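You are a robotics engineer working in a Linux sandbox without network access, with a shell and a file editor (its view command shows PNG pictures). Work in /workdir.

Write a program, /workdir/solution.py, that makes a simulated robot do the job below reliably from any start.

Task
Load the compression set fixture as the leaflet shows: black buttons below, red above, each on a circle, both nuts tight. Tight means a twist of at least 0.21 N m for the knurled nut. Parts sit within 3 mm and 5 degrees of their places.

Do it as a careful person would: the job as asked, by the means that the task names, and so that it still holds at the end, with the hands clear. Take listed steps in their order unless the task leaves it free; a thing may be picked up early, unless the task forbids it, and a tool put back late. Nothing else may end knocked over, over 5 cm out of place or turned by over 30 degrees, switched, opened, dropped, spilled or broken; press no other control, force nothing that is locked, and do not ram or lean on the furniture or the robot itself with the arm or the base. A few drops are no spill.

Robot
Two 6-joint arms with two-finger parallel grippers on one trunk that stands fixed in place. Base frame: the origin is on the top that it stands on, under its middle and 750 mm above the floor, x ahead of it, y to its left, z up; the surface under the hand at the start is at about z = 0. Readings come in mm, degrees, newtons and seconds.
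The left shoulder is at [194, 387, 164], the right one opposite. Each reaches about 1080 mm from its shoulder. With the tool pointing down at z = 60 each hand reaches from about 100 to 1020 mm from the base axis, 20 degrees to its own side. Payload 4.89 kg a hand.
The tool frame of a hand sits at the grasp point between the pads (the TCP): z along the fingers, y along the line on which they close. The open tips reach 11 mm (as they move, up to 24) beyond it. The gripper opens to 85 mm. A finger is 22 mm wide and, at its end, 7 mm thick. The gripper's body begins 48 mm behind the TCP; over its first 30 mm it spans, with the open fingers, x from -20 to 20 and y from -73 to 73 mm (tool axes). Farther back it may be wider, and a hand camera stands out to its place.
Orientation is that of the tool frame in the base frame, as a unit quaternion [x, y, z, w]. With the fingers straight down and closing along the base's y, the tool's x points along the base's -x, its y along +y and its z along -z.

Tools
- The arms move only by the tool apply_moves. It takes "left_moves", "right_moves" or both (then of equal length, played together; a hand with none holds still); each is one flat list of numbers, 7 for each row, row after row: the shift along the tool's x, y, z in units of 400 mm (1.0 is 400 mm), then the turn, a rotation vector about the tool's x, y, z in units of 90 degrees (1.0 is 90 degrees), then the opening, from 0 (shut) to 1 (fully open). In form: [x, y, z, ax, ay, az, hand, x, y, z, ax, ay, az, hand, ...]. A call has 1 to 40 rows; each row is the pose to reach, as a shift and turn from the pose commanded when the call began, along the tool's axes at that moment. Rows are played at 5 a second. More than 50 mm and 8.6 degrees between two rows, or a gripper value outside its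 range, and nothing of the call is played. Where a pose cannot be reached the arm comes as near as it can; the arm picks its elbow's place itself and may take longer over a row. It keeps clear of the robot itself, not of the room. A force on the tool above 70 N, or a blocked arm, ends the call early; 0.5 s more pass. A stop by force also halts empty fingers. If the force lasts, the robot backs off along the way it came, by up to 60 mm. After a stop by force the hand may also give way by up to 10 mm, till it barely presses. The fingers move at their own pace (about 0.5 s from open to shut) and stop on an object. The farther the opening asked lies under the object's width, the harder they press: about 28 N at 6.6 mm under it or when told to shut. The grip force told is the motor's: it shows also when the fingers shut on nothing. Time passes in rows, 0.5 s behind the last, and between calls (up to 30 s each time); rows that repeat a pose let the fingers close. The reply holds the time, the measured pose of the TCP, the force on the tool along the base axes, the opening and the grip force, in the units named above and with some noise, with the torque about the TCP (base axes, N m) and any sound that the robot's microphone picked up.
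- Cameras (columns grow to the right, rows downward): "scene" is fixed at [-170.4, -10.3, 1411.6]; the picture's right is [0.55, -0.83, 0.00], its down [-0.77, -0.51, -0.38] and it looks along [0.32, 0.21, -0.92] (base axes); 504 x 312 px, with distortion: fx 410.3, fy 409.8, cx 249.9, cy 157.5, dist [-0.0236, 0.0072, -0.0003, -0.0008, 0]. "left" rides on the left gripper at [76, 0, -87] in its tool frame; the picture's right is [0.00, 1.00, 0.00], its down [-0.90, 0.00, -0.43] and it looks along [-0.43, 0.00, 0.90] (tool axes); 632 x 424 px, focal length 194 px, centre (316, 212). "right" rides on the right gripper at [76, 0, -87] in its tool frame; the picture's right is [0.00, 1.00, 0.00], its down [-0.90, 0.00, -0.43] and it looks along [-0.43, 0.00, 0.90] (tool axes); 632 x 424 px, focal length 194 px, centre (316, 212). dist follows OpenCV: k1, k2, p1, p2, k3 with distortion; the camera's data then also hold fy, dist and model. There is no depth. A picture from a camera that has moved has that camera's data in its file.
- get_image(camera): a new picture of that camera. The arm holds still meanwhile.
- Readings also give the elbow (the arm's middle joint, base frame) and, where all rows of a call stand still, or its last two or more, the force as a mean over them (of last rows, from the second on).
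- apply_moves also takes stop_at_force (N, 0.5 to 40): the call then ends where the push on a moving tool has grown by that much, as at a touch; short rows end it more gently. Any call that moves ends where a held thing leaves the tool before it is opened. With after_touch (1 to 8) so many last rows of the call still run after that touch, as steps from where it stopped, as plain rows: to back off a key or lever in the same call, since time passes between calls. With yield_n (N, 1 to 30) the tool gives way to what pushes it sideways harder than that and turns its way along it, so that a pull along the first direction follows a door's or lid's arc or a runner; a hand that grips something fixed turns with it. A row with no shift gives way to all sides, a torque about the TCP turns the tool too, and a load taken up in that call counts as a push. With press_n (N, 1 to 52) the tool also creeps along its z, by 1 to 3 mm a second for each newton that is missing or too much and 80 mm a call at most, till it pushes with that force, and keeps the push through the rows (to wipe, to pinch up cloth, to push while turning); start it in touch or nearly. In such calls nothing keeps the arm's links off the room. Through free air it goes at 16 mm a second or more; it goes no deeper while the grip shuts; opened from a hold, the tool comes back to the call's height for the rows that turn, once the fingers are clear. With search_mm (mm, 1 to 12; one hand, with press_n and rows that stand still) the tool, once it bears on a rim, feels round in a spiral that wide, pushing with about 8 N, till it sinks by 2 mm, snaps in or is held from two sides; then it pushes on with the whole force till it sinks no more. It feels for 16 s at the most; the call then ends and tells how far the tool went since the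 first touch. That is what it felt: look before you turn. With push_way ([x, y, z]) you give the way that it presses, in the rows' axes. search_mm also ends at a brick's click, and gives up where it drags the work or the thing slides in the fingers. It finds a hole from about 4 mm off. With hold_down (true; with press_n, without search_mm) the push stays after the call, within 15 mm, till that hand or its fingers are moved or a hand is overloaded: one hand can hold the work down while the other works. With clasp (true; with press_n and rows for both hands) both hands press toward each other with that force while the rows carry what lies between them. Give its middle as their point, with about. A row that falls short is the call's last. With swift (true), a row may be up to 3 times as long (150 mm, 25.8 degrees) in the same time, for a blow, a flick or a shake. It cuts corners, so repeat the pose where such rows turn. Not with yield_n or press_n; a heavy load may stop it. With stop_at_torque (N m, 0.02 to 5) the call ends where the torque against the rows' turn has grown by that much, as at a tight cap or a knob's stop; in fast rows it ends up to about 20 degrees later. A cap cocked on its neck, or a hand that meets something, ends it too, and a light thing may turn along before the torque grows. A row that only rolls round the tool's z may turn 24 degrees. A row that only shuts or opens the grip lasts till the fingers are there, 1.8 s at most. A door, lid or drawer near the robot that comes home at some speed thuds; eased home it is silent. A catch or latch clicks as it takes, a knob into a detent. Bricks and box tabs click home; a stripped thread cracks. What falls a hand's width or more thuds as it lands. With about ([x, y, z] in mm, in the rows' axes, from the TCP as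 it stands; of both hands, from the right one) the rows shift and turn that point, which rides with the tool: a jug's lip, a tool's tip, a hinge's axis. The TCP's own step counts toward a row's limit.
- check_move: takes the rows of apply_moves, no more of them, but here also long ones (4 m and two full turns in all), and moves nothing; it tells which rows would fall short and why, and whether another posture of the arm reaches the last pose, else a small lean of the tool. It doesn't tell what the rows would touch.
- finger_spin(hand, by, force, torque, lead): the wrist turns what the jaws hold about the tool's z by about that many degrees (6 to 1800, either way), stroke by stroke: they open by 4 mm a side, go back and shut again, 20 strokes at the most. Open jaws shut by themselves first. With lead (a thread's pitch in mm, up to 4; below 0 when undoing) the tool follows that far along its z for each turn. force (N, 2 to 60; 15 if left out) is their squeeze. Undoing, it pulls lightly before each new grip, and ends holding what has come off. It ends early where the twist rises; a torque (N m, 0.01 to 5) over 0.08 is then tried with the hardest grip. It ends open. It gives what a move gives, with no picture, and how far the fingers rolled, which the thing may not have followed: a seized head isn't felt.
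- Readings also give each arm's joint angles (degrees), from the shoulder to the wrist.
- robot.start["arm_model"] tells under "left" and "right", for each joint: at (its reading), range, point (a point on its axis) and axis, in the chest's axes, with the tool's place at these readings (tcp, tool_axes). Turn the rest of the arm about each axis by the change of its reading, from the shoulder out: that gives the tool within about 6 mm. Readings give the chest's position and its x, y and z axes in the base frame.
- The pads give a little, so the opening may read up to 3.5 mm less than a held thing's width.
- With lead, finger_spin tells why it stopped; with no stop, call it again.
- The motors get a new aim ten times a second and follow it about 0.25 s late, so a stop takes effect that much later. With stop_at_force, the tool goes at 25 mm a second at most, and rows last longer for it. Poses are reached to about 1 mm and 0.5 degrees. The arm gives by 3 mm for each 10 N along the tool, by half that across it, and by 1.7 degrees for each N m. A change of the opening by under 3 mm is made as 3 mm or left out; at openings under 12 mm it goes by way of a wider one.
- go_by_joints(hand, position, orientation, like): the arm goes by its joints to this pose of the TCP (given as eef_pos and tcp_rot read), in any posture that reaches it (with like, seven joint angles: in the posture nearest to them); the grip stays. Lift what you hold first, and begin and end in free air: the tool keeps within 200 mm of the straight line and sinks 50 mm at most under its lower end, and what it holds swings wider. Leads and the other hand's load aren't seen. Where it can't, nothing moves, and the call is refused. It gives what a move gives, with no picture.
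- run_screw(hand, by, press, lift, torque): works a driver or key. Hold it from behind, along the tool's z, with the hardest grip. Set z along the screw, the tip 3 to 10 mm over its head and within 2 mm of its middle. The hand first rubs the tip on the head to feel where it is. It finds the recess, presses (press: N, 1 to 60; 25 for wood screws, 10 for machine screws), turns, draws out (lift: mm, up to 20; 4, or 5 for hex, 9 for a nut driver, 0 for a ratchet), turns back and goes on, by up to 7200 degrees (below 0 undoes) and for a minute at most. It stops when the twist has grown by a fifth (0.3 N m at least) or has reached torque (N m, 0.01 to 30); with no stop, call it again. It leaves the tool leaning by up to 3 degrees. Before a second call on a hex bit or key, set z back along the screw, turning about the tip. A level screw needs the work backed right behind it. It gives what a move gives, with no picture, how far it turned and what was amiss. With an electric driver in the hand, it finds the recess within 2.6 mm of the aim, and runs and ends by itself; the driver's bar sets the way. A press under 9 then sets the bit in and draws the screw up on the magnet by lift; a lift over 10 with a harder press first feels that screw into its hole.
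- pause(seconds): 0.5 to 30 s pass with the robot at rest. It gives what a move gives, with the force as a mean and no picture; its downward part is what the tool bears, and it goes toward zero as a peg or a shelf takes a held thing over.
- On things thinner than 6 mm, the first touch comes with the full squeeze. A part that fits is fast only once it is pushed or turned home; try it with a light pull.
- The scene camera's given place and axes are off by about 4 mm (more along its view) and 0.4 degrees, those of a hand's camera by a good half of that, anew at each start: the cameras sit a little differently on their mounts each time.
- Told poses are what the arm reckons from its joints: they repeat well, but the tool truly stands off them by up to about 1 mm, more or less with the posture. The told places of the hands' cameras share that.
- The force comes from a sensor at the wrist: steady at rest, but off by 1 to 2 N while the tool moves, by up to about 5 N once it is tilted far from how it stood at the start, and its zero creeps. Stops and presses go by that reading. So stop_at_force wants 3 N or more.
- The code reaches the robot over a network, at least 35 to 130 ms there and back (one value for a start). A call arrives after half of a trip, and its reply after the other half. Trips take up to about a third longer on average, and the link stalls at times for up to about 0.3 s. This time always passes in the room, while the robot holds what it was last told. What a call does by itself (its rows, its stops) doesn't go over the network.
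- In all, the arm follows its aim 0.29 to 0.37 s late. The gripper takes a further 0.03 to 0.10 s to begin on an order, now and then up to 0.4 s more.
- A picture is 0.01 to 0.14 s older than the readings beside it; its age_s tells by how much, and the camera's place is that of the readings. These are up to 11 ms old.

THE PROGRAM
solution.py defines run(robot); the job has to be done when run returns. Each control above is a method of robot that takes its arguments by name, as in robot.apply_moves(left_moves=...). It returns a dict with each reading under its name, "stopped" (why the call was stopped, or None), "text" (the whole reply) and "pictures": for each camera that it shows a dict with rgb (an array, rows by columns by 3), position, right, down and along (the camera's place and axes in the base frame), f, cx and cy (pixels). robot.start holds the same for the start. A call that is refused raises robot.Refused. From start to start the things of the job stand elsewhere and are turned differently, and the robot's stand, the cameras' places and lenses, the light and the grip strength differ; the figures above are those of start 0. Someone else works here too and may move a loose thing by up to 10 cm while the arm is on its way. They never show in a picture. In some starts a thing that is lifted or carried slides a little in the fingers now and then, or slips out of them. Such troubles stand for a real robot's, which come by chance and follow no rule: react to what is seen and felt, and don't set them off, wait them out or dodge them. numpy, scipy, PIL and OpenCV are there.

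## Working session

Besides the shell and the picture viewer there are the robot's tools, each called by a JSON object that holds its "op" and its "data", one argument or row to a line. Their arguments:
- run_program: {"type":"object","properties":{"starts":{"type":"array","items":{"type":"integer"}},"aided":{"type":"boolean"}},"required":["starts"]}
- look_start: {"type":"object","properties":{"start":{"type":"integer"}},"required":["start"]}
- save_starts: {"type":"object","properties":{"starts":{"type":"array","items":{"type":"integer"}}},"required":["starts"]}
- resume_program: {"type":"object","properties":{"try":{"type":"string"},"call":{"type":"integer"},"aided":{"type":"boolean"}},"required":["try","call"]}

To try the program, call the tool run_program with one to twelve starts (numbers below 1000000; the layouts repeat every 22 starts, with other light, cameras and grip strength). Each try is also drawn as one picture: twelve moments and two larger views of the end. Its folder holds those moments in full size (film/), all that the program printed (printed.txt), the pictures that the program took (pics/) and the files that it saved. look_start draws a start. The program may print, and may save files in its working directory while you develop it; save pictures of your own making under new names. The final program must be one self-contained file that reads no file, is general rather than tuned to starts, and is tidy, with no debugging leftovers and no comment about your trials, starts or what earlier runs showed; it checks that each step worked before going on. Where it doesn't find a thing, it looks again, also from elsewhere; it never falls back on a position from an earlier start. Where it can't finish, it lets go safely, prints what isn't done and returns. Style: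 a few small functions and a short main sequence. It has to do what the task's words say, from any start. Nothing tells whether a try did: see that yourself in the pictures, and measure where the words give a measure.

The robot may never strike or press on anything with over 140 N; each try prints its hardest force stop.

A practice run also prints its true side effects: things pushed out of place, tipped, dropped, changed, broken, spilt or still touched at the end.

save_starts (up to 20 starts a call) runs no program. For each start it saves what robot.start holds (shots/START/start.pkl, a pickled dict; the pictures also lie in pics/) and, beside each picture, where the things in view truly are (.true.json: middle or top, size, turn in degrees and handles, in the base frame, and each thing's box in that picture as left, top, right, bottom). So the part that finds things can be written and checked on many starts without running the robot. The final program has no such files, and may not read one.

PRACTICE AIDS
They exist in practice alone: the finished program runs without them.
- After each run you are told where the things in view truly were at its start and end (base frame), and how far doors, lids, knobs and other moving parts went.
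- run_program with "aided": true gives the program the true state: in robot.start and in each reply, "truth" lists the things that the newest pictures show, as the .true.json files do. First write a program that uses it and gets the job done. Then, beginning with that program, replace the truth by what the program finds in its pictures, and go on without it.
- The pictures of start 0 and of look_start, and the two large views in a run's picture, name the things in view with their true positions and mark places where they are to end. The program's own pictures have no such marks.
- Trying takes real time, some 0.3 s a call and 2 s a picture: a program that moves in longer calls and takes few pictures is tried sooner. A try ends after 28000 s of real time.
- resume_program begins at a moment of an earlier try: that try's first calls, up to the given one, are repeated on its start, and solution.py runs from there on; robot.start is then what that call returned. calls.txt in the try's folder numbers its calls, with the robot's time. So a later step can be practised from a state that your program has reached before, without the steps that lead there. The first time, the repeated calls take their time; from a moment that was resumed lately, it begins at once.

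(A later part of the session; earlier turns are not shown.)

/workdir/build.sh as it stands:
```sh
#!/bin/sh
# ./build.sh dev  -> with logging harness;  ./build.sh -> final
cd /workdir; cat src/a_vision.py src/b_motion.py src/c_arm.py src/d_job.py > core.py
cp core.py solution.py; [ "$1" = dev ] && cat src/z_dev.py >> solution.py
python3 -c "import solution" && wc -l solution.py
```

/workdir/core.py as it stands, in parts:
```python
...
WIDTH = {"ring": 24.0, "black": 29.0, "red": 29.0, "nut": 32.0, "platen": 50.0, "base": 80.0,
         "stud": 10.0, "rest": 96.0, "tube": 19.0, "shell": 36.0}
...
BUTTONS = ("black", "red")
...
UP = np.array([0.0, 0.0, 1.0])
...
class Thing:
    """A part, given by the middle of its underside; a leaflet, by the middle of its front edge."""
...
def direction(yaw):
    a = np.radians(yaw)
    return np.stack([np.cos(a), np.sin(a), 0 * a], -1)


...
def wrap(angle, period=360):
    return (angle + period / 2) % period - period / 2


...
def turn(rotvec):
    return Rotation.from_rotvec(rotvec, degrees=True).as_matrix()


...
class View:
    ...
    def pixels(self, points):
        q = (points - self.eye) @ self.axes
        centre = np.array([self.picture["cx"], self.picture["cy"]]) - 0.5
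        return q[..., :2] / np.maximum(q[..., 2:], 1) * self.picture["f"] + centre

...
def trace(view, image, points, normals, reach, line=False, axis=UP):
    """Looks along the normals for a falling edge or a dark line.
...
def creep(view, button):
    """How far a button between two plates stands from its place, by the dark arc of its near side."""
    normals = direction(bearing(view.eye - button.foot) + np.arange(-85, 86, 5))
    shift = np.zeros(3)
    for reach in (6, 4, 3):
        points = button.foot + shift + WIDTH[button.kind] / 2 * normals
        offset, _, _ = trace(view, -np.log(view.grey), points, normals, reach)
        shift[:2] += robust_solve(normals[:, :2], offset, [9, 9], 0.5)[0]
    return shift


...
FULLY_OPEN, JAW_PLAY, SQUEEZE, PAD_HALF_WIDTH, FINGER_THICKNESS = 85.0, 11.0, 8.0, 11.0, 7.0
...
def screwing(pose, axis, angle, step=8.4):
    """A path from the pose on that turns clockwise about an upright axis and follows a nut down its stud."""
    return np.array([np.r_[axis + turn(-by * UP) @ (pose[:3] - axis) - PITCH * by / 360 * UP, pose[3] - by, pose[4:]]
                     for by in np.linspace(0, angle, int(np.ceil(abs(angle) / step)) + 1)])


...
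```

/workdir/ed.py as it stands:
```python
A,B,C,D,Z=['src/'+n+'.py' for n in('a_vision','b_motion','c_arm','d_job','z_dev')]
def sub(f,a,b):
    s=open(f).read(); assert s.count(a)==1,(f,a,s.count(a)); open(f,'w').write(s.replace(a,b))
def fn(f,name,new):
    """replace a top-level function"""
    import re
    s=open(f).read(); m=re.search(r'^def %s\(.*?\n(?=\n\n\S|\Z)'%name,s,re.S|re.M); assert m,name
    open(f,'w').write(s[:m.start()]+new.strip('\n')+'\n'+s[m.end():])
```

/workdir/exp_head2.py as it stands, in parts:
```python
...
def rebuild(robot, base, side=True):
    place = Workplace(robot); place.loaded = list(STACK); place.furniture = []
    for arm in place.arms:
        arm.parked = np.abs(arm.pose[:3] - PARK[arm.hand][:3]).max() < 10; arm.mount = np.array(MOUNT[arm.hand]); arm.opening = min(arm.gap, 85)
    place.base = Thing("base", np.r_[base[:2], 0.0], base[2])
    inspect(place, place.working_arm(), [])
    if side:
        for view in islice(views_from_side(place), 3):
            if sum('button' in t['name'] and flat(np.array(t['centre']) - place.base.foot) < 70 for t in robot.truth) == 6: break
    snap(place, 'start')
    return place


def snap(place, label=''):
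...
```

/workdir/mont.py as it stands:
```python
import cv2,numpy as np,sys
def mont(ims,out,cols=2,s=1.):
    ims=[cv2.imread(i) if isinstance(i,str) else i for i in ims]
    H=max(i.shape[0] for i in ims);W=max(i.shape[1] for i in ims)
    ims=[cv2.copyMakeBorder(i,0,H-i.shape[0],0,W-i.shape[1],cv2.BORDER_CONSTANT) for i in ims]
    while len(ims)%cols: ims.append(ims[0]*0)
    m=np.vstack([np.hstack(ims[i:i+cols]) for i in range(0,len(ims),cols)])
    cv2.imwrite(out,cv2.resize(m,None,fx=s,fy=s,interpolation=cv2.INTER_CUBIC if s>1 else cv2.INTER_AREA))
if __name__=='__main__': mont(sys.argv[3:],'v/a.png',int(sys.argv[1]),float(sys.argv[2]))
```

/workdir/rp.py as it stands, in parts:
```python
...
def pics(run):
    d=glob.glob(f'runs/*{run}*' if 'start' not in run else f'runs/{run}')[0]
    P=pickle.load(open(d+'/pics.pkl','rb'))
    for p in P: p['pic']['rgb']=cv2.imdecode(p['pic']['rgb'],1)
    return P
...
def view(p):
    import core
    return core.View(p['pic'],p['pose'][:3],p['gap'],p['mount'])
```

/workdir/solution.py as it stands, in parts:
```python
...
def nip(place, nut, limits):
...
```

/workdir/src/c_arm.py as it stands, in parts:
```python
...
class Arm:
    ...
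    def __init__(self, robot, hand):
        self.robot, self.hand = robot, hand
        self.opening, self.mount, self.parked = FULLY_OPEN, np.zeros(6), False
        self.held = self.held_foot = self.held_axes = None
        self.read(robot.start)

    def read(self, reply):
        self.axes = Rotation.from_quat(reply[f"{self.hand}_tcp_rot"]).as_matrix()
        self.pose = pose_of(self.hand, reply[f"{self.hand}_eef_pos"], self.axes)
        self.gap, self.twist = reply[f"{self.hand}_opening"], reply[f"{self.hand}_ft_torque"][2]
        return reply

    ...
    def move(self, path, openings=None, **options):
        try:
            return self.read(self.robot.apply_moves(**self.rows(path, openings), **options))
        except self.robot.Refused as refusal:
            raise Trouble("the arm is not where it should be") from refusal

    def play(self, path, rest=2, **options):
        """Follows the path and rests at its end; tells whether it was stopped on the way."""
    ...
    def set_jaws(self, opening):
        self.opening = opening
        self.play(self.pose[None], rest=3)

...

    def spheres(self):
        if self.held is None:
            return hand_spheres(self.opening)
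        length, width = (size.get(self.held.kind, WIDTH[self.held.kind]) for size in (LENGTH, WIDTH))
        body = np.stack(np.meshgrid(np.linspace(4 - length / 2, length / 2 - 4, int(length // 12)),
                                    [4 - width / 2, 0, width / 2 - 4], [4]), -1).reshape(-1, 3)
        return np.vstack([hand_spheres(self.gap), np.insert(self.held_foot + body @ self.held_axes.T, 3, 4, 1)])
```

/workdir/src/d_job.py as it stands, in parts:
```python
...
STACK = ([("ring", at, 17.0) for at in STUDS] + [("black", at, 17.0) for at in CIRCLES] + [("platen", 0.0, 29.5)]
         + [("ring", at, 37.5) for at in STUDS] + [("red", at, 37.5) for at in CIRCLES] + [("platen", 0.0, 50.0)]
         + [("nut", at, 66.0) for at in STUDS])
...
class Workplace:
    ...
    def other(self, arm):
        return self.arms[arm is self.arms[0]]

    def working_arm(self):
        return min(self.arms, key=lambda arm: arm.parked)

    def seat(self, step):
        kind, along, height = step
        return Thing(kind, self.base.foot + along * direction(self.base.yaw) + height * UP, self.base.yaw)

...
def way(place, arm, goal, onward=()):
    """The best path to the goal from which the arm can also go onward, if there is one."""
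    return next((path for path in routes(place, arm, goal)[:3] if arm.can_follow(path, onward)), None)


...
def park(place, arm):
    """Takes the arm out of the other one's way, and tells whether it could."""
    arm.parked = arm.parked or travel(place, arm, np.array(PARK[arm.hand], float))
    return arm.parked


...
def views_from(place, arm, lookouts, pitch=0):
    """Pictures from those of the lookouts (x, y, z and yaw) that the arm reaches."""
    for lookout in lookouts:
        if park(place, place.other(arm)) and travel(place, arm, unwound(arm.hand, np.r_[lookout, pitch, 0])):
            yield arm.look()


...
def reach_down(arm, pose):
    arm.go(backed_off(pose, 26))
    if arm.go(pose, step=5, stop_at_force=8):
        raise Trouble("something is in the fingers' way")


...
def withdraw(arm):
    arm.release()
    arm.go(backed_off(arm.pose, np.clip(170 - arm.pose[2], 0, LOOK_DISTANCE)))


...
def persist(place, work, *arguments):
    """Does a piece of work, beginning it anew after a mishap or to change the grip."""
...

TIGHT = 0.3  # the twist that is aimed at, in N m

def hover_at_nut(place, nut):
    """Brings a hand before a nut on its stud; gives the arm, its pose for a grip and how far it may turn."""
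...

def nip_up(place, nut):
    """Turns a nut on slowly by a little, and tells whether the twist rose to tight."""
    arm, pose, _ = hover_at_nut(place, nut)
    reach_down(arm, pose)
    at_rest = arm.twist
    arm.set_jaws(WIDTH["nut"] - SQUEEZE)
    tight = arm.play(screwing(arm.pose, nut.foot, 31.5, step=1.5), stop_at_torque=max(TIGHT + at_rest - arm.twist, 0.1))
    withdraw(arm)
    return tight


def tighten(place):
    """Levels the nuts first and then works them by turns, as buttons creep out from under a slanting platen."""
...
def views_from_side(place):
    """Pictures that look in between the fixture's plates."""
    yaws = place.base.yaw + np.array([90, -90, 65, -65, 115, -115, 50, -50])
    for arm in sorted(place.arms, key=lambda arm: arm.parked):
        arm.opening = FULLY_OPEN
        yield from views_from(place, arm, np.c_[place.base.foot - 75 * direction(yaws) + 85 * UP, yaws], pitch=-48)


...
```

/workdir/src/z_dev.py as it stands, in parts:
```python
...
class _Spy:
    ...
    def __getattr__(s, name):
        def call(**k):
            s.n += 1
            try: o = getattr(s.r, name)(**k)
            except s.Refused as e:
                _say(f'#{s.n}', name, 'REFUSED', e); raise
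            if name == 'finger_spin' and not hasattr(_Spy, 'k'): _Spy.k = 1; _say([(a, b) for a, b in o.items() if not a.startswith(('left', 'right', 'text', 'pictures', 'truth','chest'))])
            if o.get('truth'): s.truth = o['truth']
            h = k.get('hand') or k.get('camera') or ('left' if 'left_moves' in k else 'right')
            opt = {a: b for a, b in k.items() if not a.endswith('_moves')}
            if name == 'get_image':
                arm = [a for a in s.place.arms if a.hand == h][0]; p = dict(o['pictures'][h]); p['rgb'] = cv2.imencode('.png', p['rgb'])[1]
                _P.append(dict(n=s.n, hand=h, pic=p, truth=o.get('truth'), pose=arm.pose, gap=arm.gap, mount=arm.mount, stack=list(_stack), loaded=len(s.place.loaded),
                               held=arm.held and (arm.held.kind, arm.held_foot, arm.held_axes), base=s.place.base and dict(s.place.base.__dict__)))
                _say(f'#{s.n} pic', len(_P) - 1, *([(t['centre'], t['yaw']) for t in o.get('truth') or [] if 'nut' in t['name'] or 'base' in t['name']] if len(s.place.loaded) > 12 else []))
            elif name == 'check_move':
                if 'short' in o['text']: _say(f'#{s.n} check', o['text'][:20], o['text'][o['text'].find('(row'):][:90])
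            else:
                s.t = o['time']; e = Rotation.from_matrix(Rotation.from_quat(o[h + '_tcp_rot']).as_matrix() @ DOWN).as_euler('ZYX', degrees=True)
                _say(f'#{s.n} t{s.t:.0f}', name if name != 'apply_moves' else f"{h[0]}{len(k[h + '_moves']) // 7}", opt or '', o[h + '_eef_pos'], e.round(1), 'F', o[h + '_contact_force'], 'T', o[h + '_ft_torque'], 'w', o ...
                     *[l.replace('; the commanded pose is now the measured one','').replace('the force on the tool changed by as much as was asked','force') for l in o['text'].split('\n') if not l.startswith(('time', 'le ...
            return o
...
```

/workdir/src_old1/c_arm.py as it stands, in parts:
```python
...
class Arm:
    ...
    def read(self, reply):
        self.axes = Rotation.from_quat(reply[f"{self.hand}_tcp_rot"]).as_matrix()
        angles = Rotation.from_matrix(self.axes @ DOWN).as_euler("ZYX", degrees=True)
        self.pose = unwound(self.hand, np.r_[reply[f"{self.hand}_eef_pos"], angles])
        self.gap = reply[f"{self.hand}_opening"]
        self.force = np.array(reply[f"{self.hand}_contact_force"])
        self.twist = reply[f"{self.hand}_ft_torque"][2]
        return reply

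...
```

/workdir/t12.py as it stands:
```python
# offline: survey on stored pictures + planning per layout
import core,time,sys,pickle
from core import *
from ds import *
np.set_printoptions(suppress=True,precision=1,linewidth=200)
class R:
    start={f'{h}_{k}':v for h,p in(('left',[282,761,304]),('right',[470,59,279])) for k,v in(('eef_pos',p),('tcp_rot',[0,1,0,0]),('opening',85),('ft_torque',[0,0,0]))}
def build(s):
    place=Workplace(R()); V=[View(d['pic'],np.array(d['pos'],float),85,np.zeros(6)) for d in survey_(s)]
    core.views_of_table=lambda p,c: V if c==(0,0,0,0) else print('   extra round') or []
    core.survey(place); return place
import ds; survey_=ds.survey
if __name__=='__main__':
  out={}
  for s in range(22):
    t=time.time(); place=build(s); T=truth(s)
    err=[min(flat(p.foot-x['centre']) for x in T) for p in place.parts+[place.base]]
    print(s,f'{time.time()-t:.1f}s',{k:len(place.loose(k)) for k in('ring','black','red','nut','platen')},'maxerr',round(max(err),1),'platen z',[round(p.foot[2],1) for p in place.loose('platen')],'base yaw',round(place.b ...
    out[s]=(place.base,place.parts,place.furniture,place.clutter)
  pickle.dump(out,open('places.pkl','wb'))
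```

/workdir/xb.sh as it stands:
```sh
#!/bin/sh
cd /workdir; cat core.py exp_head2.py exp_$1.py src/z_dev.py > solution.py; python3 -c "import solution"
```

{"op": "resume_program", "data": {
  "try": "026_start34",
  "call": 562,
  "aided": true
}}

```text
start 34: the program ran to its end; ended at 1356 s after 182 calls; force stops 0; side effects: none; picture: runs/027_start34/film.png
truly, at the start (base frame, mm): fixture base middle [150.0, 72.0, 34.0], turned 88.0 degrees; set button middle [230.0, -57.0, 6.0], turned 67.0 degrees; set button middle [426.0, 8.0, 6.0], turned -158.0 degrees; set button middle [316.0, 43.0, 6.0], turned 65.0 degrees; spacer ring middle [232.0, 273.0, 5.0], turned -75.0 degrees; spacer ring middle [303.0, 282.0, 5.0], turned 63.0 degrees; platen middle [262.0, 559.0, 18.0], turned -123.0 degrees; set button middle [189.0, 355.0, 6.0], turned 31.0 degrees; set button middle [264.0, 201.0, 6.0], turned 138.0 degrees; set button middle [324.0, 182.0, 6.0], turned -163.0 degrees; spacer ring middle [365.0, 126.0, 5.0], turned -166.0 degrees; spacer ring middle [389.0, 56.0, 5.0], turned -89.0 degrees; platen middle [343.0, 507.0, 18.0], turned -123.0 degrees; knurled nut middle [126.0, 228.0, 9.0], turned 49.0 degrees; knurled nut middle [309.0, 373.0, 9.0], turned 46.0 degrees; inner tube middle [310.0, -129.0, 12.0], turned -90.0 degrees
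truly, at the end (base frame, mm): fixture base middle [154.0, 74.0, 34.0], turned 90.0 degrees; platen middle [154.0, 75.0, 53.0], turned 90.0 degrees; platen middle [153.0, 75.0, 33.0], turned 90.0 degrees; knurled nut middle [153.0, 150.0, 66.0], turned -49.0 degrees; knurled nut middle [154.0, -2.0, 66.0], turned 27.0 degrees; guide pin middle [415.0, -326.0, 50.0], turned -90.0 degrees; core pin middle [415.0, -378.0, 26.0], turned -90.0 degrees; leaflet middle [599.0, -460.0, 133.0], turned -90.0 degrees; rubber charge middle [380.0, -240.0, 6.0], turned -85.0 degrees; core pin middle [415.0, -430.0, 26.0], turned -90.0 degrees; inner tube middle [310.0, -265.0, 12.0], turned -90.0 degrees; pin block middle [415.0, -430.0, 10.0], turned -90.0 degrees; inner tube middle [310.0, -197.0, 12.0], turned -90.0 degrees; rubber charge middle [380.0, -152.0, 6.0], turned -94.0 degrees; core pin middle [415.0, -482.0, 26.0], turned -90.0 degrees; guide pin middle [415.0, -534.0, 50.0], turned -90.0 degrees
t1087 -40,1 0,0 39,-1 -40,-0 0,-1 39,-1 n67@77 n67@25 start
air [False, False, False, False]
t1117 -40,1 0,0 39,-1 -40,-0 0,-1 39,-1 n67@77 n67@-6 [0.3 from -0.01: False 31deg end 0.04]
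t1134 -40,1 0,0 39,-1 -40,-0 0,-1 39,-1 n67@46 n67@-6 [0.3 from 0.02: False 31deg end -0.03]
t1155 -40,1 0,0 39,-1 -40,-0 0,-1 39,0 n67@46 n67@-25 [0.3 from 0.00: False 32deg end 0.08]
t1170 -40,1 0,0 39,-1 -40,-1 0,-1 39,0 n67@32 n67@-24 [0.3 from 0.09: True 14deg end -0.01]
t1205 -41,-0 1,1 40,0 -39,-1 1,-1 40,1 n67@56 n66@-49 [0.3 from 0.03: False 31deg end -0.03]
t1224 -41,-1 1,1 40,0 -39,-1 1,-2 39,0 n67@42 n66@-41 [0.3 from -0.04: False 31deg end 0.02]
t1242 -41,-2 1,1 40,0 -39,-1 1,-2 39,0 n67@45 n66@-47 [0.3 from 0.08: False 31deg end 0.23]
t1262 -40,-2 1,2 40,0 -39,-1 1,-3 39,0 n67@36 n66@-47 [0.3 from -0.05: False 31deg end 0.02]
t1275 -40,-2 1,2 40,0 -39,-1 1,-3 39,0 n67@36 n66@-47 [0.3 from 0.01: True 1deg end -0.12]
t1296 -40,-3 2,2 40,0 -38,-1 0,-3 39,0 n66@29 n66@-46 [0.3 from -0.07: False 31deg end 0.04]
probe
t1318 -40,-4 2,3 40,0 -38,-1 0,-4 38,0 n66@29 n66@-50 [0.3 from -0.01: True 17deg end -0.04] [0.35 from -0.04: False 31deg end 0.03]
t1336 -39,-4 2,3 40,1 -38,-1 0,-4 38,0 n66@27 n66@-49 [0.3 from -0.02: False 31deg end 0.12]
Traceback (most recent call last):
  File "solution.py", line 1418, in run
    try: _run(spy)
         ~~~~^^^^^
  File "solution.py", line 1340, in run
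    check_buttons(place)
    ~~~~~~~~~~~~~^^^^^^^
  File "solution.py", line 1373, in g
    try: r = f(*a, **k)
             ~^^^^^^^^^
  File "solution.py", line 1261, in check_buttons
    raise Trouble("the buttons are not all seen on their circles")
<run_path>.Trouble: the buttons are not all seen on their circles

loaded 14 sim 1356s calls 182 pics 17 real 844s
```

```bash
cd /workdir; awk '/stop_at_torque/{print prev; print} {prev=$0}' runs/027_start34/log.txt | cut -c1-260 | sed -n 8,50p
```

```text
#5 t1099 l11 {'stop_at_torque': 0.1} [151.0, -6.3, 169.6] [-34.9   2.    1.5] F [0.0, -0.9, -0.6] T [0.12, 0.01, 0.0] w 54.0 0.1
#15 t1108 l4  [153.1, 147.3, 87.1] [28.2  0.1  0. ] F [0.2, -0.9, 0.5] T [0.26, 0.09, 0.0] w 31.9 21.3
#16 t1114 l24 {'stop_at_torque': 0.31} [153.2, 147.3, 87.0] [-3.   0.2 -0.1] F [0.7, -1.0, -0.3] T [0.17, 0.1, 0.05] w 31.9 21.0
#28 t1126 l4  [147.4, -4.5, 87.5] [-16.9  -0.1   0.1] F [0.3, -1.3, 0.1] T [0.19, 0.04, 0.03] w 31.9 21.1
#29 t1131 l24 {'stop_at_torque': 0.27999999999999997} [147.4, -4.3, 87.3] [-48.1  -0.1   0.2] F [0.4, -1.4, -0.1] T [0.26, -0.07, -0.02] w 31.9 20.9
#41 t1144 l4  [155.1, 148.4, 88.6] [28.6 12.2  0.1] F [0.6, 0.3, 1.7] T [0.16, 0.15, -0.03] w 31.9 21.1
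#42 t1151 l24 {'stop_at_torque': 0.3} [155.8, 147.1, 88.3] [-3.1 11.9 -0.1] F [0.5, -0.6, 0.4] T [0.05, 0.02, 0.05] w 31.6 20.6
#54 t1163 l4  [149.5, -4.8, 88.5] [-1.9 12.3 -0.1] F [0.3, 0.1, 0.4] T [-0.04, 0.09, 0.06] w 31.1 20.9
#55 t1167 l24 {'stop_at_torque': 0.21} [149.4, -5.2, 88.4] [-15.4  12.2   0.1] F [0.6, -1.3, 0.4] T [0.18, 0.03, -0.04] w 31.1 20.8 stopped in row 11 (left hand): the torque grew by the amount asked
#71 t1194 r4  [152.1, 148.1, 86.8] [133.3  -0.3  -0.2] F [2.1, 0.6, 0.8] T [0.06, 0.15, 0.04] w 31.6 21.1
#72 t1201 r24 {'stop_at_torque': 0.27} [153.2, 147.9, 87.0] [102.   -0.3  -0.5] F [5.5, 1.7, 1.9] T [0.0, -0.02, -0.02] w 31.9 22.3
#84 t1214 r4  [154.6, -1.7, 86.6] [148.1   0.1  -0.1] F [0.9, -0.3, 1.4] T [-0.01, 0.11, -0.02] w 31.9 20.7
#85 t1220 r24 {'stop_at_torque': 0.33999999999999997} [154.3, -1.7, 86.2] [117.1   0.1  -0.1] F [0.8, 0.0, 1.5] T [-0.03, 0.06, 0.04] w 30.8 19.1
#97 t1232 r4  [151.1, 151.6, 88.5] [148.3  12.2   0.4] F [-1.4, -3.8, 2.9] T [-0.05, 0.18, 0.06] w 31.6 21.5
#98 t1239 r24 {'stop_at_torque': 0.21999999999999997} [151.8, 152.4, 88.4] [116.9  11.8   0.2] F [-0.2, -0.3, 2.1] T [-0.1, 0.09, 0.21] w 30.8 20.0
#110 t1251 r4  [152.7, -0.9, 89.1] [163.   12.    0.3] F [-0.9, -0.7, 3.6] T [-0.02, 0.04, -0.04] w 31.9 21.3
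#111 t1258 r24 {'stop_at_torque': 0.35} [153.1, -0.3, 88.9] [131.8  11.9   0.2] F [1.9, 1.0, 0.7] T [-0.08, 0.24, 0.03] w 31.6 20.4
#123 t1270 r4  [155.3, 148.8, 88.6] [148.3 -11.9   0. ] F [-0.3, -0.2, 1.1] T [0.15, -0.19, 0.03] w 30.8 21.8
#124 t1271 r24 {'stop_at_torque': 0.29} [155.1, 148.8, 88.7] [146.8 -12.   -0.1] F [0.9, -1.6, 4.4] T [-0.06, 0.12, -0.1] w 30.8 21.1 stopped in row 4 (right hand): the torque grew by the amount asked
#136 t1283 r4  [156.7, -1.7, 88.4] [178.1 -11.8   0.3] F [2.9, -2.3, 1.5] T [-0.07, 0.0, -0.08] w 31.6 21.0
#137 t1292 r24 {'stop_at_torque': 0.37} [155.8, -3.0, 88.0] [146.9 -12.1   0.1] F [-1.4, -3.6, 1.3] T [-0.19, 0.08, 0.03] w 31.9 22.6
#149 t1304 r4  [152.3, 150.8, 87.5] [163.4  -0.1   0.1] F [1.0, 0.1, 1.4] T [0.15, 0.01, -0.03] w 31.9 21.0
#150 t1308 r24 {'stop_at_torque': 0.31} [152.3, 150.9, 87.5] [146.6  -0.1  -0.2] F [0.0, -1.7, 2.7] T [0.15, 0.0, -0.06] w 30.8 19.3 stopped in row 13 (right hand): the torque grew by the amount asked
#150 t1308 r24 {'stop_at_torque': 0.31} [152.3, 150.9, 87.5] [146.6  -0.1  -0.2] F [0.0, -1.7, 2.7] T [0.15, 0.0, -0.06] w 30.8 19.3 stopped in row 13 (right hand): the torque grew by the amount asked
#151 t1314 r24 {'stop_at_torque': 0.38999999999999996} [152.6, 150.7, 87.6] [115.6  -0.3  -0.1] F [1.0, -1.4, 2.5] T [0.03, 0.21, 0.01] w 30.8 18.5
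#163 t1326 r4  [152.0, 1.5, 89.2] [118.   24.3   0.1] F [0.4, -0.3, 1.3] T [0.01, 0.11, -0.13] w 31.9 21.1
#164 t1332 r24 {'stop_at_torque': 0.32} [154.1, 2.3, 89.2] [86.6 24.2 -0.2] F [1.0, -0.7, 1.5] T [0.04, 0.15, 0.01] w 31.9 21.4
```

```bash
cd /workdir && python3 - <<'E'
from ed import *
sub(C,'''        self.gap, self.twist = reply[f"{self.hand}_opening"], reply[f"{self.hand}_ft_torque"][2]
''','''        self.gap, self.squeeze = reply[f"{self.hand}_opening"], reply[f"{self.hand}_grip_force"]
        self.twist = reply[f"{self.hand}_ft_torque"][2]
''')
fn(D,'nip_up','''
def nip_up(place, nut):
    """Turns a nut on slowly by a little, and tells whether the twist rose to tight."""
    arm, pose, _ = hover_at_nut(place, nut)
    reach_down(arm, pose)
    at_rest = arm.twist
    arm.set_jaws(WIDTH["nut"] - SQUEEZE)
    rise = np.clip(TWIST_PER_SQUEEZE * arm.squeeze, *TIGHT) - (arm.twist - at_rest)
    tight = arm.play(screwing(arm.pose, nut.foot, 31.5, step=1.5), stop_at_torque=max(rise, 0.05))
    withdraw(arm)
    return tight
''')
sub(D,'''TIGHT = 0.3  # the twist that is aimed at, in N m''','''TIGHT = (0.24, 0.35)  # the twists in N m that the weakest and the strongest grip aim at
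TWIST_PER_SQUEEZE = 0.0115  # what the pads hold on a nut without slipping, in N m for each N''')
sub('t12.py',"('opening',85),","('opening',85),('grip_force',0),")
E
./build.sh dev
cat > exp_d.py <<'E'


def run(robot):
    place = rebuild(robot, (150.9, 71.9, 88.0)); arm = place.working_arm()
    nuts = [place.seat(step) for step in STACK[:-3:-1]]
    for nut in nuts: nut.foot[2] = 58.1
    tight = [False]
    for nut in nuts * 5:
        tight.append(persist(place, nip_up, nut)); snap(place, tight[-1])
        if all(tight[-2:]): break
    print('again')
    for nut in nuts: r = persist(place, nip_up, nut); snap(place, r)
    list(islice(views_from_side(place), 3))
E
./xb.sh d
```

```text
1374 solution.py
```

{"op": "resume_program", "data": {
  "try": "026_start34",
  "call": 562,
  "aided": true
}}

```text
start 34: the program ran to its end; ended at 1291 s after 138 calls; force stops 0; side effects: none; picture: runs/028_start34/film.png
truly, at the start (base frame, mm): fixture base middle [150.0, 72.0, 34.0], turned 88.0 degrees; set button middle [230.0, -57.0, 6.0], turned 67.0 degrees; set button middle [426.0, 8.0, 6.0], turned -158.0 degrees; set button middle [316.0, 43.0, 6.0], turned 65.0 degrees; spacer ring middle [232.0, 273.0, 5.0], turned -75.0 degrees; spacer ring middle [303.0, 282.0, 5.0], turned 63.0 degrees; platen middle [262.0, 559.0, 18.0], turned -123.0 degrees; set button middle [189.0, 355.0, 6.0], turned 31.0 degrees; set button middle [264.0, 201.0, 6.0], turned 138.0 degrees; set button middle [324.0, 182.0, 6.0], turned -163.0 degrees; spacer ring middle [365.0, 126.0, 5.0], turned -166.0 degrees; spacer ring middle [389.0, 56.0, 5.0], turned -89.0 degrees; platen middle [343.0, 507.0, 18.0], turned -123.0 degrees; knurled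 nut middle [126.0, 228.0, 9.0], turned 49.0 degrees; knurled nut middle [309.0, 373.0, 9.0], turned 46.0 degrees; inner tube middle [310.0, -129.0, 12.0], turned -90.0 degrees
truly, at the end (base frame, mm): fixture base middle [150.0, 72.0, 34.0], turned 88.0 degrees; set button middle [148.0, 72.0, 23.0], turned 35.0 degrees; set button middle [150.0, 32.0, 23.0], turned 98.0 degrees; set button middle [151.0, 111.0, 23.0], turned 33.0 degrees; spacer ring middle [152.0, 147.0, 42.0], turned -32.0 degrees; spacer ring middle [147.0, -4.0, 42.0], turned 77.0 degrees; platen middle [150.0, 72.0, 53.0], turned 88.0 degrees; set button middle [151.0, 110.0, 43.0], turned -24.0 degrees; set button middle [153.0, 72.0, 43.0], turned 60.0 degrees; set button middle [151.0, 33.0, 43.0], turned 90.0 degrees; spacer ring middle [148.0, -4.0, 22.0], turned 27.0 degrees; spacer ring middle [153.0, 148.0, 22.0], turned -46.0 degrees; platen middle [149.0, 72.0, 33.0], turned 88.0 degrees; knurled nut middle [153.0, 148.0, 66.0], turned -56.0 degrees; knurled nut middle [147.0, -4.0, 66.0], turned 28.0 degrees; outer shell middle [240.0, -129.0, 12.0], turned -90.0 degrees
t1095 -40,1 0,0 39,-1 -40,-0 0,-1 39,-1 n67@77 n67@25 start
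t1118 n67@77 n67@-5 False
t1136 n67@46 n67@-5 False
t1156 n67@47 n67@-30 False
t1175 n66@28 n67@-29 False
t1197 n66@30 n66@-46 False
t1210 n66@28 n66@-46 True
t1227 n66@28 n66@-50 True
again
t1247 n67@30 n66@-58 True
t1260 n66@28 n66@-56 True
loaded 14 sim 1291s calls 138 pics 14 real 619s
```

```bash
cd /workdir; awk '/stop_at_torque/{print prev; print} {prev=$0}' runs/028_start34/log.txt | cut -c1-200; grep -n "pic " runs/028_start34/log.txt | cut -c1-40 | tr '\n' ' '
```

```text
  #16 t1110 l4  [153.4, 147.0, 86.6] [13.2  0.1  0. ] F [-0.5, 0.2, 0.7] T [-0.01, -0.04, 0.01] w 31.1 21.5
  #17 t1115 l24 {'stop_at_torque': np.float64(0.28725)} [153.3, 147.0, 86.5] [-18.4  -0.1   0. ] F [0.8, -1.2, 0.0] T [0.17, 0.07, 0.04] w 31.1 21.0
  #29 t1127 l4  [146.8, -4.5, 86.9] [-16.8   0.2   0.1] F [0.1, -1.0, 0.1] T [0.14, 0.03, 0.02] w 31.9 20.9
  #30 t1132 l24 {'stop_at_torque': np.float64(0.26034999999999997)} [147.0, -4.1, 86.8] [-48.2   0.2   0.2] F [1.0, -0.6, 0.5] T [0.05, 0.2, 0.07] w 31.9 21.0
  #42 t1146 l4  [153.7, 147.6, 86.3] [28.2 -0.2  0.3] F [-3.0, 1.9, 1.8] T [0.1, 0.08, 0.05] w 31.9 21.3
  #43 t1153 l24 {'stop_at_torque': np.float64(0.20495)} [154.1, 147.4, 86.0] [-3.3 -0.2 -0.1] F [1.1, -1.7, 0.1] T [0.11, 0.07, 0.05] w 31.9 20.7
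  #55 t1164 l4  [148.0, -5.0, 86.2] [-16.8  -0.4  -0.1] F [2.1, 3.1, 0.9] T [0.05, 0.0, 0.0] w 31.9 21.5
  #56 t1172 l24 {'stop_at_torque': np.float64(0.25725)} [147.5, -4.5, 86.1] [-47.9  -0.1   0. ] F [2.5, 2.7, 0.8] T [0.18, 0.09, 0.11] w 31.1 19.0
  #68 t1184 l4  [153.1, 147.3, 86.7] [28.7  0.1 -0.1] F [-0.7, -0.1, 0.2] T [0.04, -0.1, -0.02] w 31.9 24.1
  #69 t1193 l24 {'stop_at_torque': np.float64(0.31715)} [153.1, 147.2, 86.3] [-2.7  0.2  0.2] F [-3.3, 1.7, 0.6] T [0.29, 0.1, 0.17] w 31.1 21.9
  #81 t1206 l4  [147.2, -4.6, 87.2] [-16.4  -0.1  -0.2] F [-0.1, -1.0, 2.9] T [0.24, -0.01, 0.07] w 30.8 21.4
  #82 t1207 l24 {'stop_at_torque': np.float64(0.1861)} [147.2, -4.6, 87.2] [-17.8  -0.1  -0.1] F [0.3, -1.3, 0.2] T [0.16, 0.03, -0.11] w 30.8 21.0 stopped in row 4 (left hand): the torque grew by the
  #94 t1219 l4  [153.5, 147.4, 86.7] [43.4  0.3 -0. ] F [-3.8, 1.7, 1.2] T [0.11, 0.02, 0.03] w 31.9 24.0
  #95 t1224 l24 {'stop_at_torque': np.float64(0.266)} [153.4, 147.3, 86.3] [23.9  0.   0. ] F [1.0, -1.3, 0.1] T [0.05, -0.05, -0.01] w 31.1 21.4 stopped in row 16 (left hand): the torque grew by the 
  #107 t1236 l4  [153.0, 147.2, 86.2] [43.2  0.   0.3] F [-3.8, 3.1, 4.4] T [0.12, 0.16, 0.04] w 31.9 21.6
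  #108 t1243 l24 {'stop_at_torque': np.float64(0.22840000000000002)} [153.9, 147.5, 86.0] [14.1 -0.1 -0.1] F [0.0, -0.1, 0.1] T [0.05, -0.06, 0.06] w 31.1 19.8 stopped in row 22 (left hand): the torqu
  #120 t1255 l4  [147.5, -4.9, 86.6] [-17.1   0.2   0.1] F [-0.4, -1.0, -0.1] T [0.2, -0.11, 0.1] w 31.1 20.9
  #121 t1257 l24 {'stop_at_torque': np.float64(0.17034999999999997)} [147.6, -4.9, 86.6] [-18.1   0.2  -0. ] F [0.7, -0.9, -0.3] T [0.2, -0.01, 0.0] w 31.1 21.3 stopped in row 4 (left hand): the torqu
2:  #1 pic 0 ([150.0, 72.0, 34.0], 88.0) 7:#5 pic 1 ([150.0, 72.0, 34.0], 88.0) ( 13:  #9 pic 2 ([150.0, 72.0, 34.0], 88.0 27:  #22 pic 3 ([150.0, 72.0, 34.0], 88. 41:  #35 pic 4 ([150.0, 72.0, 34.0], 88. 55:  #48 pic 5 ([150.0, 72.0, 34.0], 88. 69:  #61 pic 6 ([150.0, 72.0, 34.0], 88. 83:  #74 pic 7 ([150.0, 72.0, 34.0], 88. 97:  #87 pic 8 ([150.0, 72.0, 34.0], 88. 111:  #100 pic 9 ([150.0, 72.0, 34.0], 8 125:  #113 pic 10 ([150.0, 72.0, 34.0],  137:#127 pic 11 ([150.0, 72.0, 34.0], 88 139:#130 pic 12 ([150.0, 72.0, 34.0], 88 147:#138 pic 13 ([150.0, 72.0, 34.0], 88 
```

```bash
cd /workdir && cat runs/024_start52/printed.txt | cut -c1-200; cat > t21.py <<'E'
# side views of a run: creep vs truth
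from rp import *; import core; from core import *
np.set_printoptions(suppress=True,precision=1,linewidth=200)
ims=[]
for run in sys.argv[1:]:
  for i,p in enumerate(pics(run)):
    if abs(p['pose'][4]+48)>2: continue
    v=view(p); T=p['truth']; B=Thing(**p['base']); R=turn(B.yaw*UP); o=[];e=[]
    b=[t for t in T or [] if t['name']=='fixture base']
    for k,at,z in STACK:
        if k in BUTTONS:
            t=Thing(k,B.foot+at*direction(B.yaw)+z*UP); c=(creep(v,t)@R)[:2]; o.append(c)
            bs=[x for x in T or [] if 'button' in x['name'] and np.linalg.norm(np.array(x['centre'])-t.foot-6*UP)<12]
            e.append(c-((np.array(bs[0]['centre'])-t.foot)@R)[:2] if bs else [np.nan]*2)
    o=np.array(o);e=np.array(e)
    print(run,i,p['hand'],round(wrap(p['pose'][3]-B.yaw)),'along',o[:,0],'across',o[:,1],'| err',e[:,0],e[:,1])
    uv=v.pixels(B.foot+35*UP).round().astype(int); ims.append(p['pic']['rgb'][uv[1]-35:uv[1]+35,uv[0]-100:uv[0]+100][::-1,::-1,::-1].copy())
mont(ims,'v/a.png',2,3)
E
python3 t21.py 026_start33 026_start50 026_start34 028_start34
```

```text
t1057 n67@30 n67@57 start
6
t1061 -39,-0@31 0,0@-89 40,1@-43 -39,-0@69 0,0@-97 40,-0@74 n67@30 n67@57 start
t1074 -39,-0@31 0,0@-89 40,1@-43 -39,-0@69 0,0@-97 40,-0@74 n67@-71 n67@57 to -70 T 0.06
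t1091 -39,-0@31 0,0@-89 40,1@-43 -39,-0@69 0,0@-97 40,-0@74 n67@-70 n67@-7 to -12 T 0.41
t1108 -39,-0@31 0,0@-89 40,1@-43 -39,-0@69 0,0@-97 40,-0@74 n67@-82 n67@-7 to -86 T 0.34
t1117 -39,-1@31 0,0@-89 40,-0@-43 -39,-0@69 0,0@-97 40,-0@74 n67@-83 n67@-7 hold
t1128 -38,-1@31 0,0@-88 40,-0@-43 -39,-0@69 0,0@-98 40,-0@74 n66@-90 n67@-7 slip
t1144 -38,-1@31 0,0@-88 40,-0@-43 -39,-0@69 0,0@-97 40,-0@74 n67@-59 n67@-7 to -55 T -0.14
t1160 -39,-1@30 0,0@-87 40,-0@-43 -39,-0@68 0,0@-98 40,-0@74 n67@-56 n66@-94 to -50 T -0.1
t1169 -41,-0@30 1,-0@-86 40,-0@-42 -39,-1@68 1,-1@-98 40,-0@74 n67@-56 n66@-94 hold
t1180 -43,-0@30 1,-0@-86 40,-0@-42 -39,-2@67 2,-1@-98 40,-0@74 n67@-56 n66@-94 slip
t1199 -43,2@31 1,1@-85 40,-0@-42 -39,-1@67 3,-1@-98 40,1@74 n67@-56 n66@-94 to -25 T 0.17
t1215 -44,2@30 1,-0@-85 40,-0@-42 -39,-1@67 4,-1@-98 40,1@75 n67@-56 n66@-94 to -75 T 0.01
t1224 -44,2@31 1,-0@-84 40,-0@-41 -39,-1@66 5,-1@-98 40,1@75 n67@-56 n66@-94 hold
t1235 -44,2@30 1,1@-84 40,-1@-41 -38,-1@65 8,-2@-98 41,0@75 n67@-56 n66@-94 slip
loaded 14 sim 1239s calls 75 pics 2 real 942s
026_start33 85 right -90 along [-2.2 -1.1 -1.  -2.  -1.2 -1.4] across [-1.4 -1.5 -1.9 -0.2 -0.9  1.1] | err [-1.7 -1.1 -0.7 -0.3 -0.1 -0.3] [-1.6 -1.1 -1.1  0.5  0.4  0.8]
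026_start50 77 right -90 along [-2.   0.7 -1.2 -2.7 -2.2  1.2] across [-1.3 -1.7 -1.6 -0.3 -0.6 -1.1] | err [-1.3 -0.  -0.8 -1.2 -1.   1.1] [-2.1 -0.9 -1.3 -0.5 -0.9  0. ]
026_start34 98 left 90 along [-0.2  2.8 -0.7 -0.1 -1.6 -3.5] across [-1.5  4.6  0.8 -7.9 -8.9 -0.7] | err [-0.4 -0.2 -0.8 -4.3 -1.  -0.7] [ 0.9  0.6 -0.5 -6.6 -3.8 -0.9]
026_start34 99 left 115 along [-0.8  2.  -1.6  4.8  3.2 -3.8] across [-1.5  4.8  2.1 -7.3  0.9 -0.6] | err [-1.  -1.  -1.7  0.6  3.9 -1. ] [ 0.9  0.7  0.8 -5.9  6.  -0.9]
026_start34 100 right 90 along [ 0.6  3.5 -1.3  3.7 -1.6 -2.8] across [-1.9  4.7  1.5 -4.2 -7.9 -0.5] | err [ 0.4  0.5 -1.4 -0.5 -0.9  0. ] [ 0.6  0.7  0.2 -2.8 -2.8 -0.7]
028_start34 1 left 90 along [ 0.4  0.8 -1.   0.2  2.2 -1.2] across [ 0.9  1.  -1.3 -2.6 -2.7 -2.1] | err [-1.2 -0.8 -1.6 -1.4  0.6 -1.8] [-0.4  0.5 -1.  -2.9 -2.3 -1.8]
028_start34 11 left 90 along [ 0.2  1.5 -1.   1.8  1.4 -1.6] across [-1.2  2.7 -0.8 -7.4 -6.  -1.6] | err [-1.4 -0.  -1.6 -0.9 -0.2 -1.2] [-0.5  0.2 -1.5 -5.7 -3.5 -2.3]
028_start34 12 left 115 along [ 0.3  1.3 -1.   1.6  2.8 -1.1] across [-1.2  2.9 -1.4 -7.3 -8.6 -1.6] | err [-1.3 -0.2 -1.6 -1.   1.1 -0.7] [-0.5  0.3 -2.1 -5.6 -6.1 -2.3]
028_start34 13 right 90 along [ 0.4  2.3 -0.5  1.5  2.  -0.8] across [-0.3  3.7  1.1 -6.4 -4.9  0.7] | err [-1.1  0.8 -1.  -1.2  0.3 -0.4] [ 0.4  1.1  0.4 -4.7 -2.4  0. ]
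```

View /workdir/v/a.png

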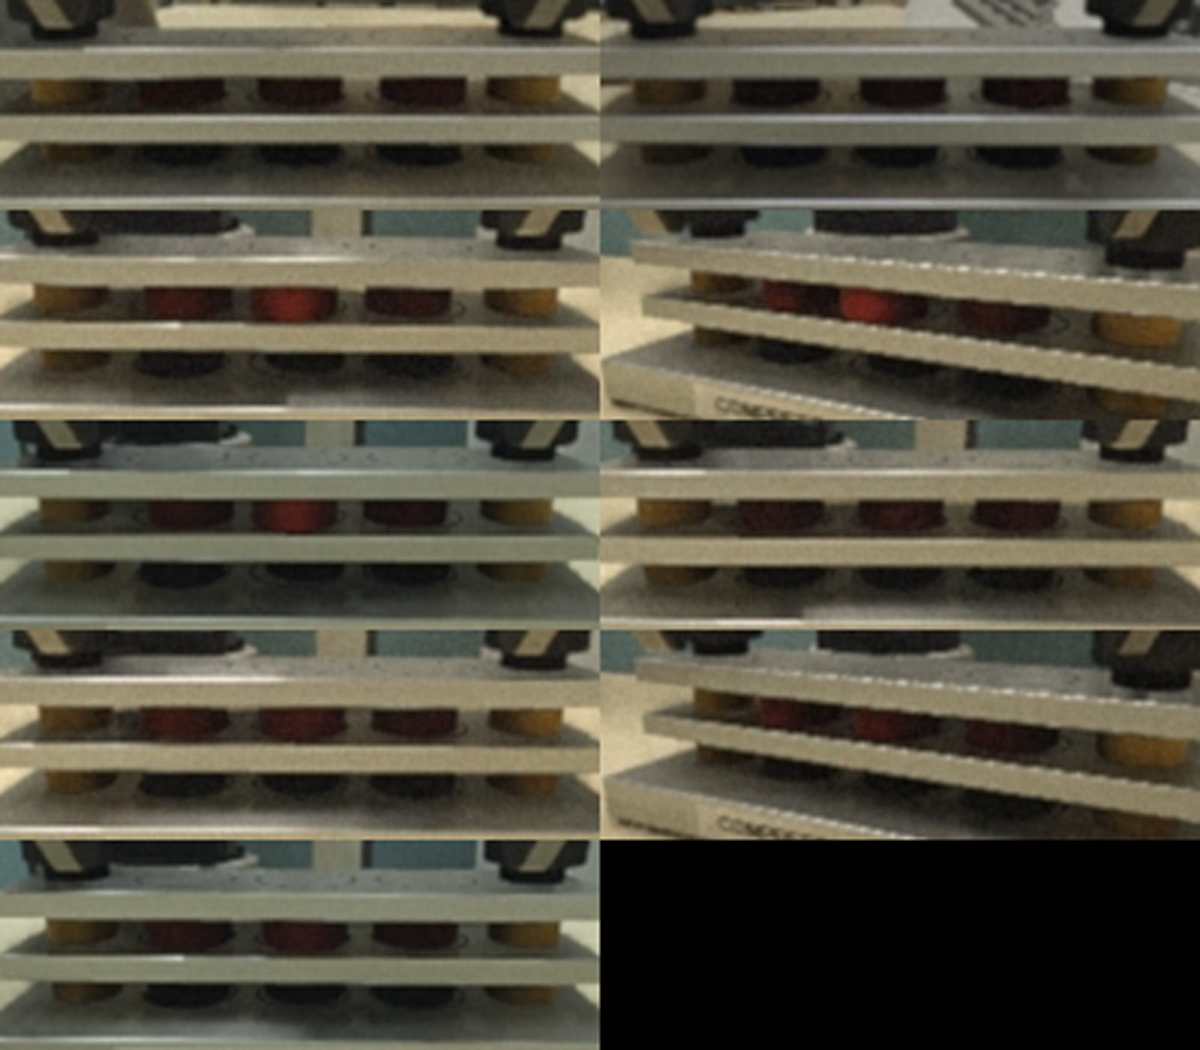

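```bash
cd /workdir && python3 - <<'E'
from ed import *
sub(C,'''        self.gap, self.squeeze = reply[f"{self.hand}_opening"], reply[f"{self.hand}_grip_force"]
        self.twist = reply[f"{self.hand}_ft_torque"][2]
''','''        self.gap = reply[f"{self.hand}_opening"]
        if self.gap < 1:
            self.strength = reply[f"{self.hand}_grip_force"]
''')
sub(C,'''        self.opening, self.mount, self.parked = FULLY_OPEN, np.zeros(6), False
''','''        self.opening, self.mount, self.parked, self.strength = FULLY_OPEN, np.zeros(6), False, 0.0
''')
sub(C,'''    def spheres(self):''','''    def nip(self, path, twist):
        """Grips a nut, takes it along the path and lets go; tells whether the twist was reached on the way."""
        openings = [self.opening] + [WIDTH["nut"] - SQUEEZE] * (len(path) + 1) + [self.opening]
        reply = self.move(np.vstack([path[0], path, path[-1], path[-1]]), openings, stop_at_torque=twist, after_touch=1)
        return "torque" in str(reply["stopped"])

    def spheres(self):''')
fn(D,'nip_up','''
def nip_up(place, nut):
    """Turns a nut on by a little, and tells whether it came tight."""
    arm, pose, _ = hover_at_nut(place, nut)
    reach_down(arm, pose)
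    twist = np.clip(TWIST_PER_SQUEEZE * max(either.strength for either in place.arms), *TIGHT)
    tight = arm.nip(screwing(pose, nut.foot, 35, step=3.5), float(twist))
    withdraw(arm)
    return tight
''')
sub(D,"TWIST_PER_SQUEEZE = 0.0115","TWIST_PER_SQUEEZE = 0.013")
sub(A,"offset, _, _ = trace(view, -np.log(view.grey), points, normals, reach)","offset, _, _ = trace(view, darkness, points, normals, reach)")
sub(A,"    shift = np.zeros(3)\n    for reach in (6, 4, 3):","    darkness, shift = -np.log(view.picture[\"rgb\"][..., 1] + 12.0), np.zeros(3)\n    for reach in (6, 4, 3):")
sub(Z,"'w', o[h + '_opening'], o[h + '_grip_force'], ","'w', o[h + '_opening'], o[h + '_grip_force'], repr(o['stopped']) if 'stop_at_torque' in k else '',")
sub('exp_head2.py',"for view in islice(views_from_side(place), 3):","for view in views_from(place, place.other(place.working_arm()), np.c_[place.base.foot - 75 * direction(place.base.yaw + np.array([90,65,115,-90,-65,-115])) + 85 * UP, place.base.yaw + np.array([90,65,115,-90,-65,-115])], -48):")
sub('exp_head2.py',"    snap(place, 'start')\n","    for arm in place.arms: park(place, arm)\n    snap(place, 'start')\n")
E
./build.sh dev; python3 t21.py 026_start33 026_start50 026_start34 028_start34 | cut -d'|' -f2
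cat > exp_d.py <<'E'


def run(robot):
    place = rebuild(robot, (150.9, 71.9, 88.0)); place.arms[0].strength = 18.4; place.arms[0].parked = False
    nuts = [place.seat(step) for step in STACK[:-3:-1]]
    for nut in nuts: nut.foot[2] = 58.1
    tight = [False]
    for nut in nuts * 5:
        tight.append(persist(place, nip_up, nut)); snap(place, tight[-1])
        if all(tight[-2:]): break
    print('again')
    for nut in nuts * 2: r = persist(place, nip_up, nut); snap(place, r)
E
./xb.sh d
```

```text
1379 solution.py
 err [-1.7 -1.1 -0.6 -0.5  0.  -0.2] [-2.  -1.2 -1.1  0.1  0.1  0.2]
 err [-1.4 -0.1 -1.1 -1.4 -1.   1.1] [-2.3 -1.1 -1.  -0.9 -1.1 -0.2]
 err [-0.4 -0.1  1.3 -0.  -1.7 -0.9] [ 1.   0.6 -1.8 -4.7 -3.8 -1.1]
 err [-0.9 -1.2 -1.5 -0.1 -0.4 -0.7] [ 0.8  0.7  0.9 -5.  -1.2 -0.5]
 err [ 0.4  0.5 -1.1 -0.2 -1.  -0. ] [ 0.6  0.7  0.5 -0.9 -2.4 -0.5]
 err [-1.2 -1.  -1.6 -1.1  0.5 -1.7] [-0.3  0.1 -0.9 -2.9 -2.3 -1.6]
 err [-1.2  0.5 -1.6 -0.7 -0.4 -1. ] [-0.6 -0.2 -1.4 -3.4 -3.4 -2.1]
 err [-1.2 -0.2 -1.7  0.6  0.5 -0.8] [-0.5  0.3 -2.3 -0.8 -4.2 -2.2]
 err [-1.3  0.8 -1.1 -1.3  0.4 -0.2] [ 0.4  1.1  0.5 -4.5 -0.3 -0.1]
```

{"op": "resume_program", "data": {
  "try": "026_start34",
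  "call": 562,
  "aided": true
}}

```text
start 34: the program ran to its end; ended at 1214 s after 111 calls; force stops 0; side effects: none; picture: runs/029_start34/film.png
truly, at the start (base frame, mm): fixture base middle [150.0, 72.0, 34.0], turned 88.0 degrees; set button middle [230.0, -57.0, 6.0], turned 67.0 degrees; set button middle [426.0, 8.0, 6.0], turned -158.0 degrees; set button middle [316.0, 43.0, 6.0], turned 65.0 degrees; spacer ring middle [232.0, 273.0, 5.0], turned -75.0 degrees; spacer ring middle [303.0, 282.0, 5.0], turned 63.0 degrees; platen middle [262.0, 559.0, 18.0], turned -123.0 degrees; set button middle [189.0, 355.0, 6.0], turned 31.0 degrees; set button middle [264.0, 201.0, 6.0], turned 138.0 degrees; set button middle [324.0, 182.0, 6.0], turned -163.0 degrees; spacer ring middle [365.0, 126.0, 5.0], turned -166.0 degrees; spacer ring middle [389.0, 56.0, 5.0], turned -89.0 degrees; platen middle [343.0, 507.0, 18.0], turned -123.0 degrees; knurled nut middle [126.0, 228.0, 9.0], turned 49.0 degrees; knurled nut middle [309.0, 373.0, 9.0], turned 46.0 degrees; inner tube middle [310.0, -129.0, 12.0], turned -90.0 degrees
truly, at the end (base frame, mm): fixture base middle [150.0, 72.0, 34.0], turned 88.0 degrees; platen middle [150.0, 71.0, 54.0], turned 88.0 degrees; platen middle [151.0, 72.0, 33.0], turned 88.0 degrees; knurled nut middle [153.0, 148.0, 67.0], turned 25.0 degrees; knurled nut middle [147.0, -4.0, 67.0], turned 77.0 degrees; outer shell middle [240.0, -129.0, 12.0], turned -90.0 degrees; inner tube middle [310.0, -129.0, 12.0], turned -90.0 degrees; outer shell middle [240.0, -197.0, 12.0], turned -90.0 degrees; rubber charge middle [380.0, -152.0, 6.0], turned -94.0 degrees; inner tube middle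 [310.0, -197.0, 12.0], turned -90.0 degrees; plate rest middle [302.0, 533.0, 7.0], turned -123.0 degrees; outer shell middle [240.0, -265.0, 12.0], turned -90.0 degrees
t1117 -40,1 0,0 39,-1 -40,-0 0,-1 39,-1 n67@77 n67@25 start
  File "solution.py", line 1145, in persist
    return work(place, *arguments)
  File "solution.py", line 1367, in g
    try: r = f(*a, **k)
             ~^^^^^^^^^
  File "solution.py", line 1235, in nip_up
    tight = arm.nip(screwing(pose, nut.foot, 35, step=3.5), float(twist))
  File "solution.py", line 594, in nip
    reply = self.move(np.vstack([path[0], path, path[-1], path[-1]]), openings, stop_at_torque=twist, after_touch=1)
  File "solution.py", line 537, in move
    raise Trouble("the arm is not where it should be") from refusal
<run_path>.Trouble: the arm is not where it should be

loaded 14 sim 1214s calls 111 pics 17 real 125s
```

```bash
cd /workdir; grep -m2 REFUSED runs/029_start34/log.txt
```

```text
  #23 apply_moves REFUSED after_touch goes with stop_at_force, without body_aid, and is less than the rows
  #34 apply_moves REFUSED after_touch goes with stop_at_force, without body_aid, and is less than the rows
```

```bash
cd /workdir && python3 - <<'E'
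from ed import *
sub(C,'''        reply = self.move(np.vstack([path[0], path, path[-1], path[-1]]), openings, stop_at_torque=twist, after_touch=1)
''','''        reply = self.move(np.vstack([path[0], path, path[-1], path[-1]]), openings,
                          stop_at_torque=twist, stop_at_force=30, after_touch=1)
''')
E
./build.sh dev; ./xb.sh d
```

```text
1380 solution.py
```

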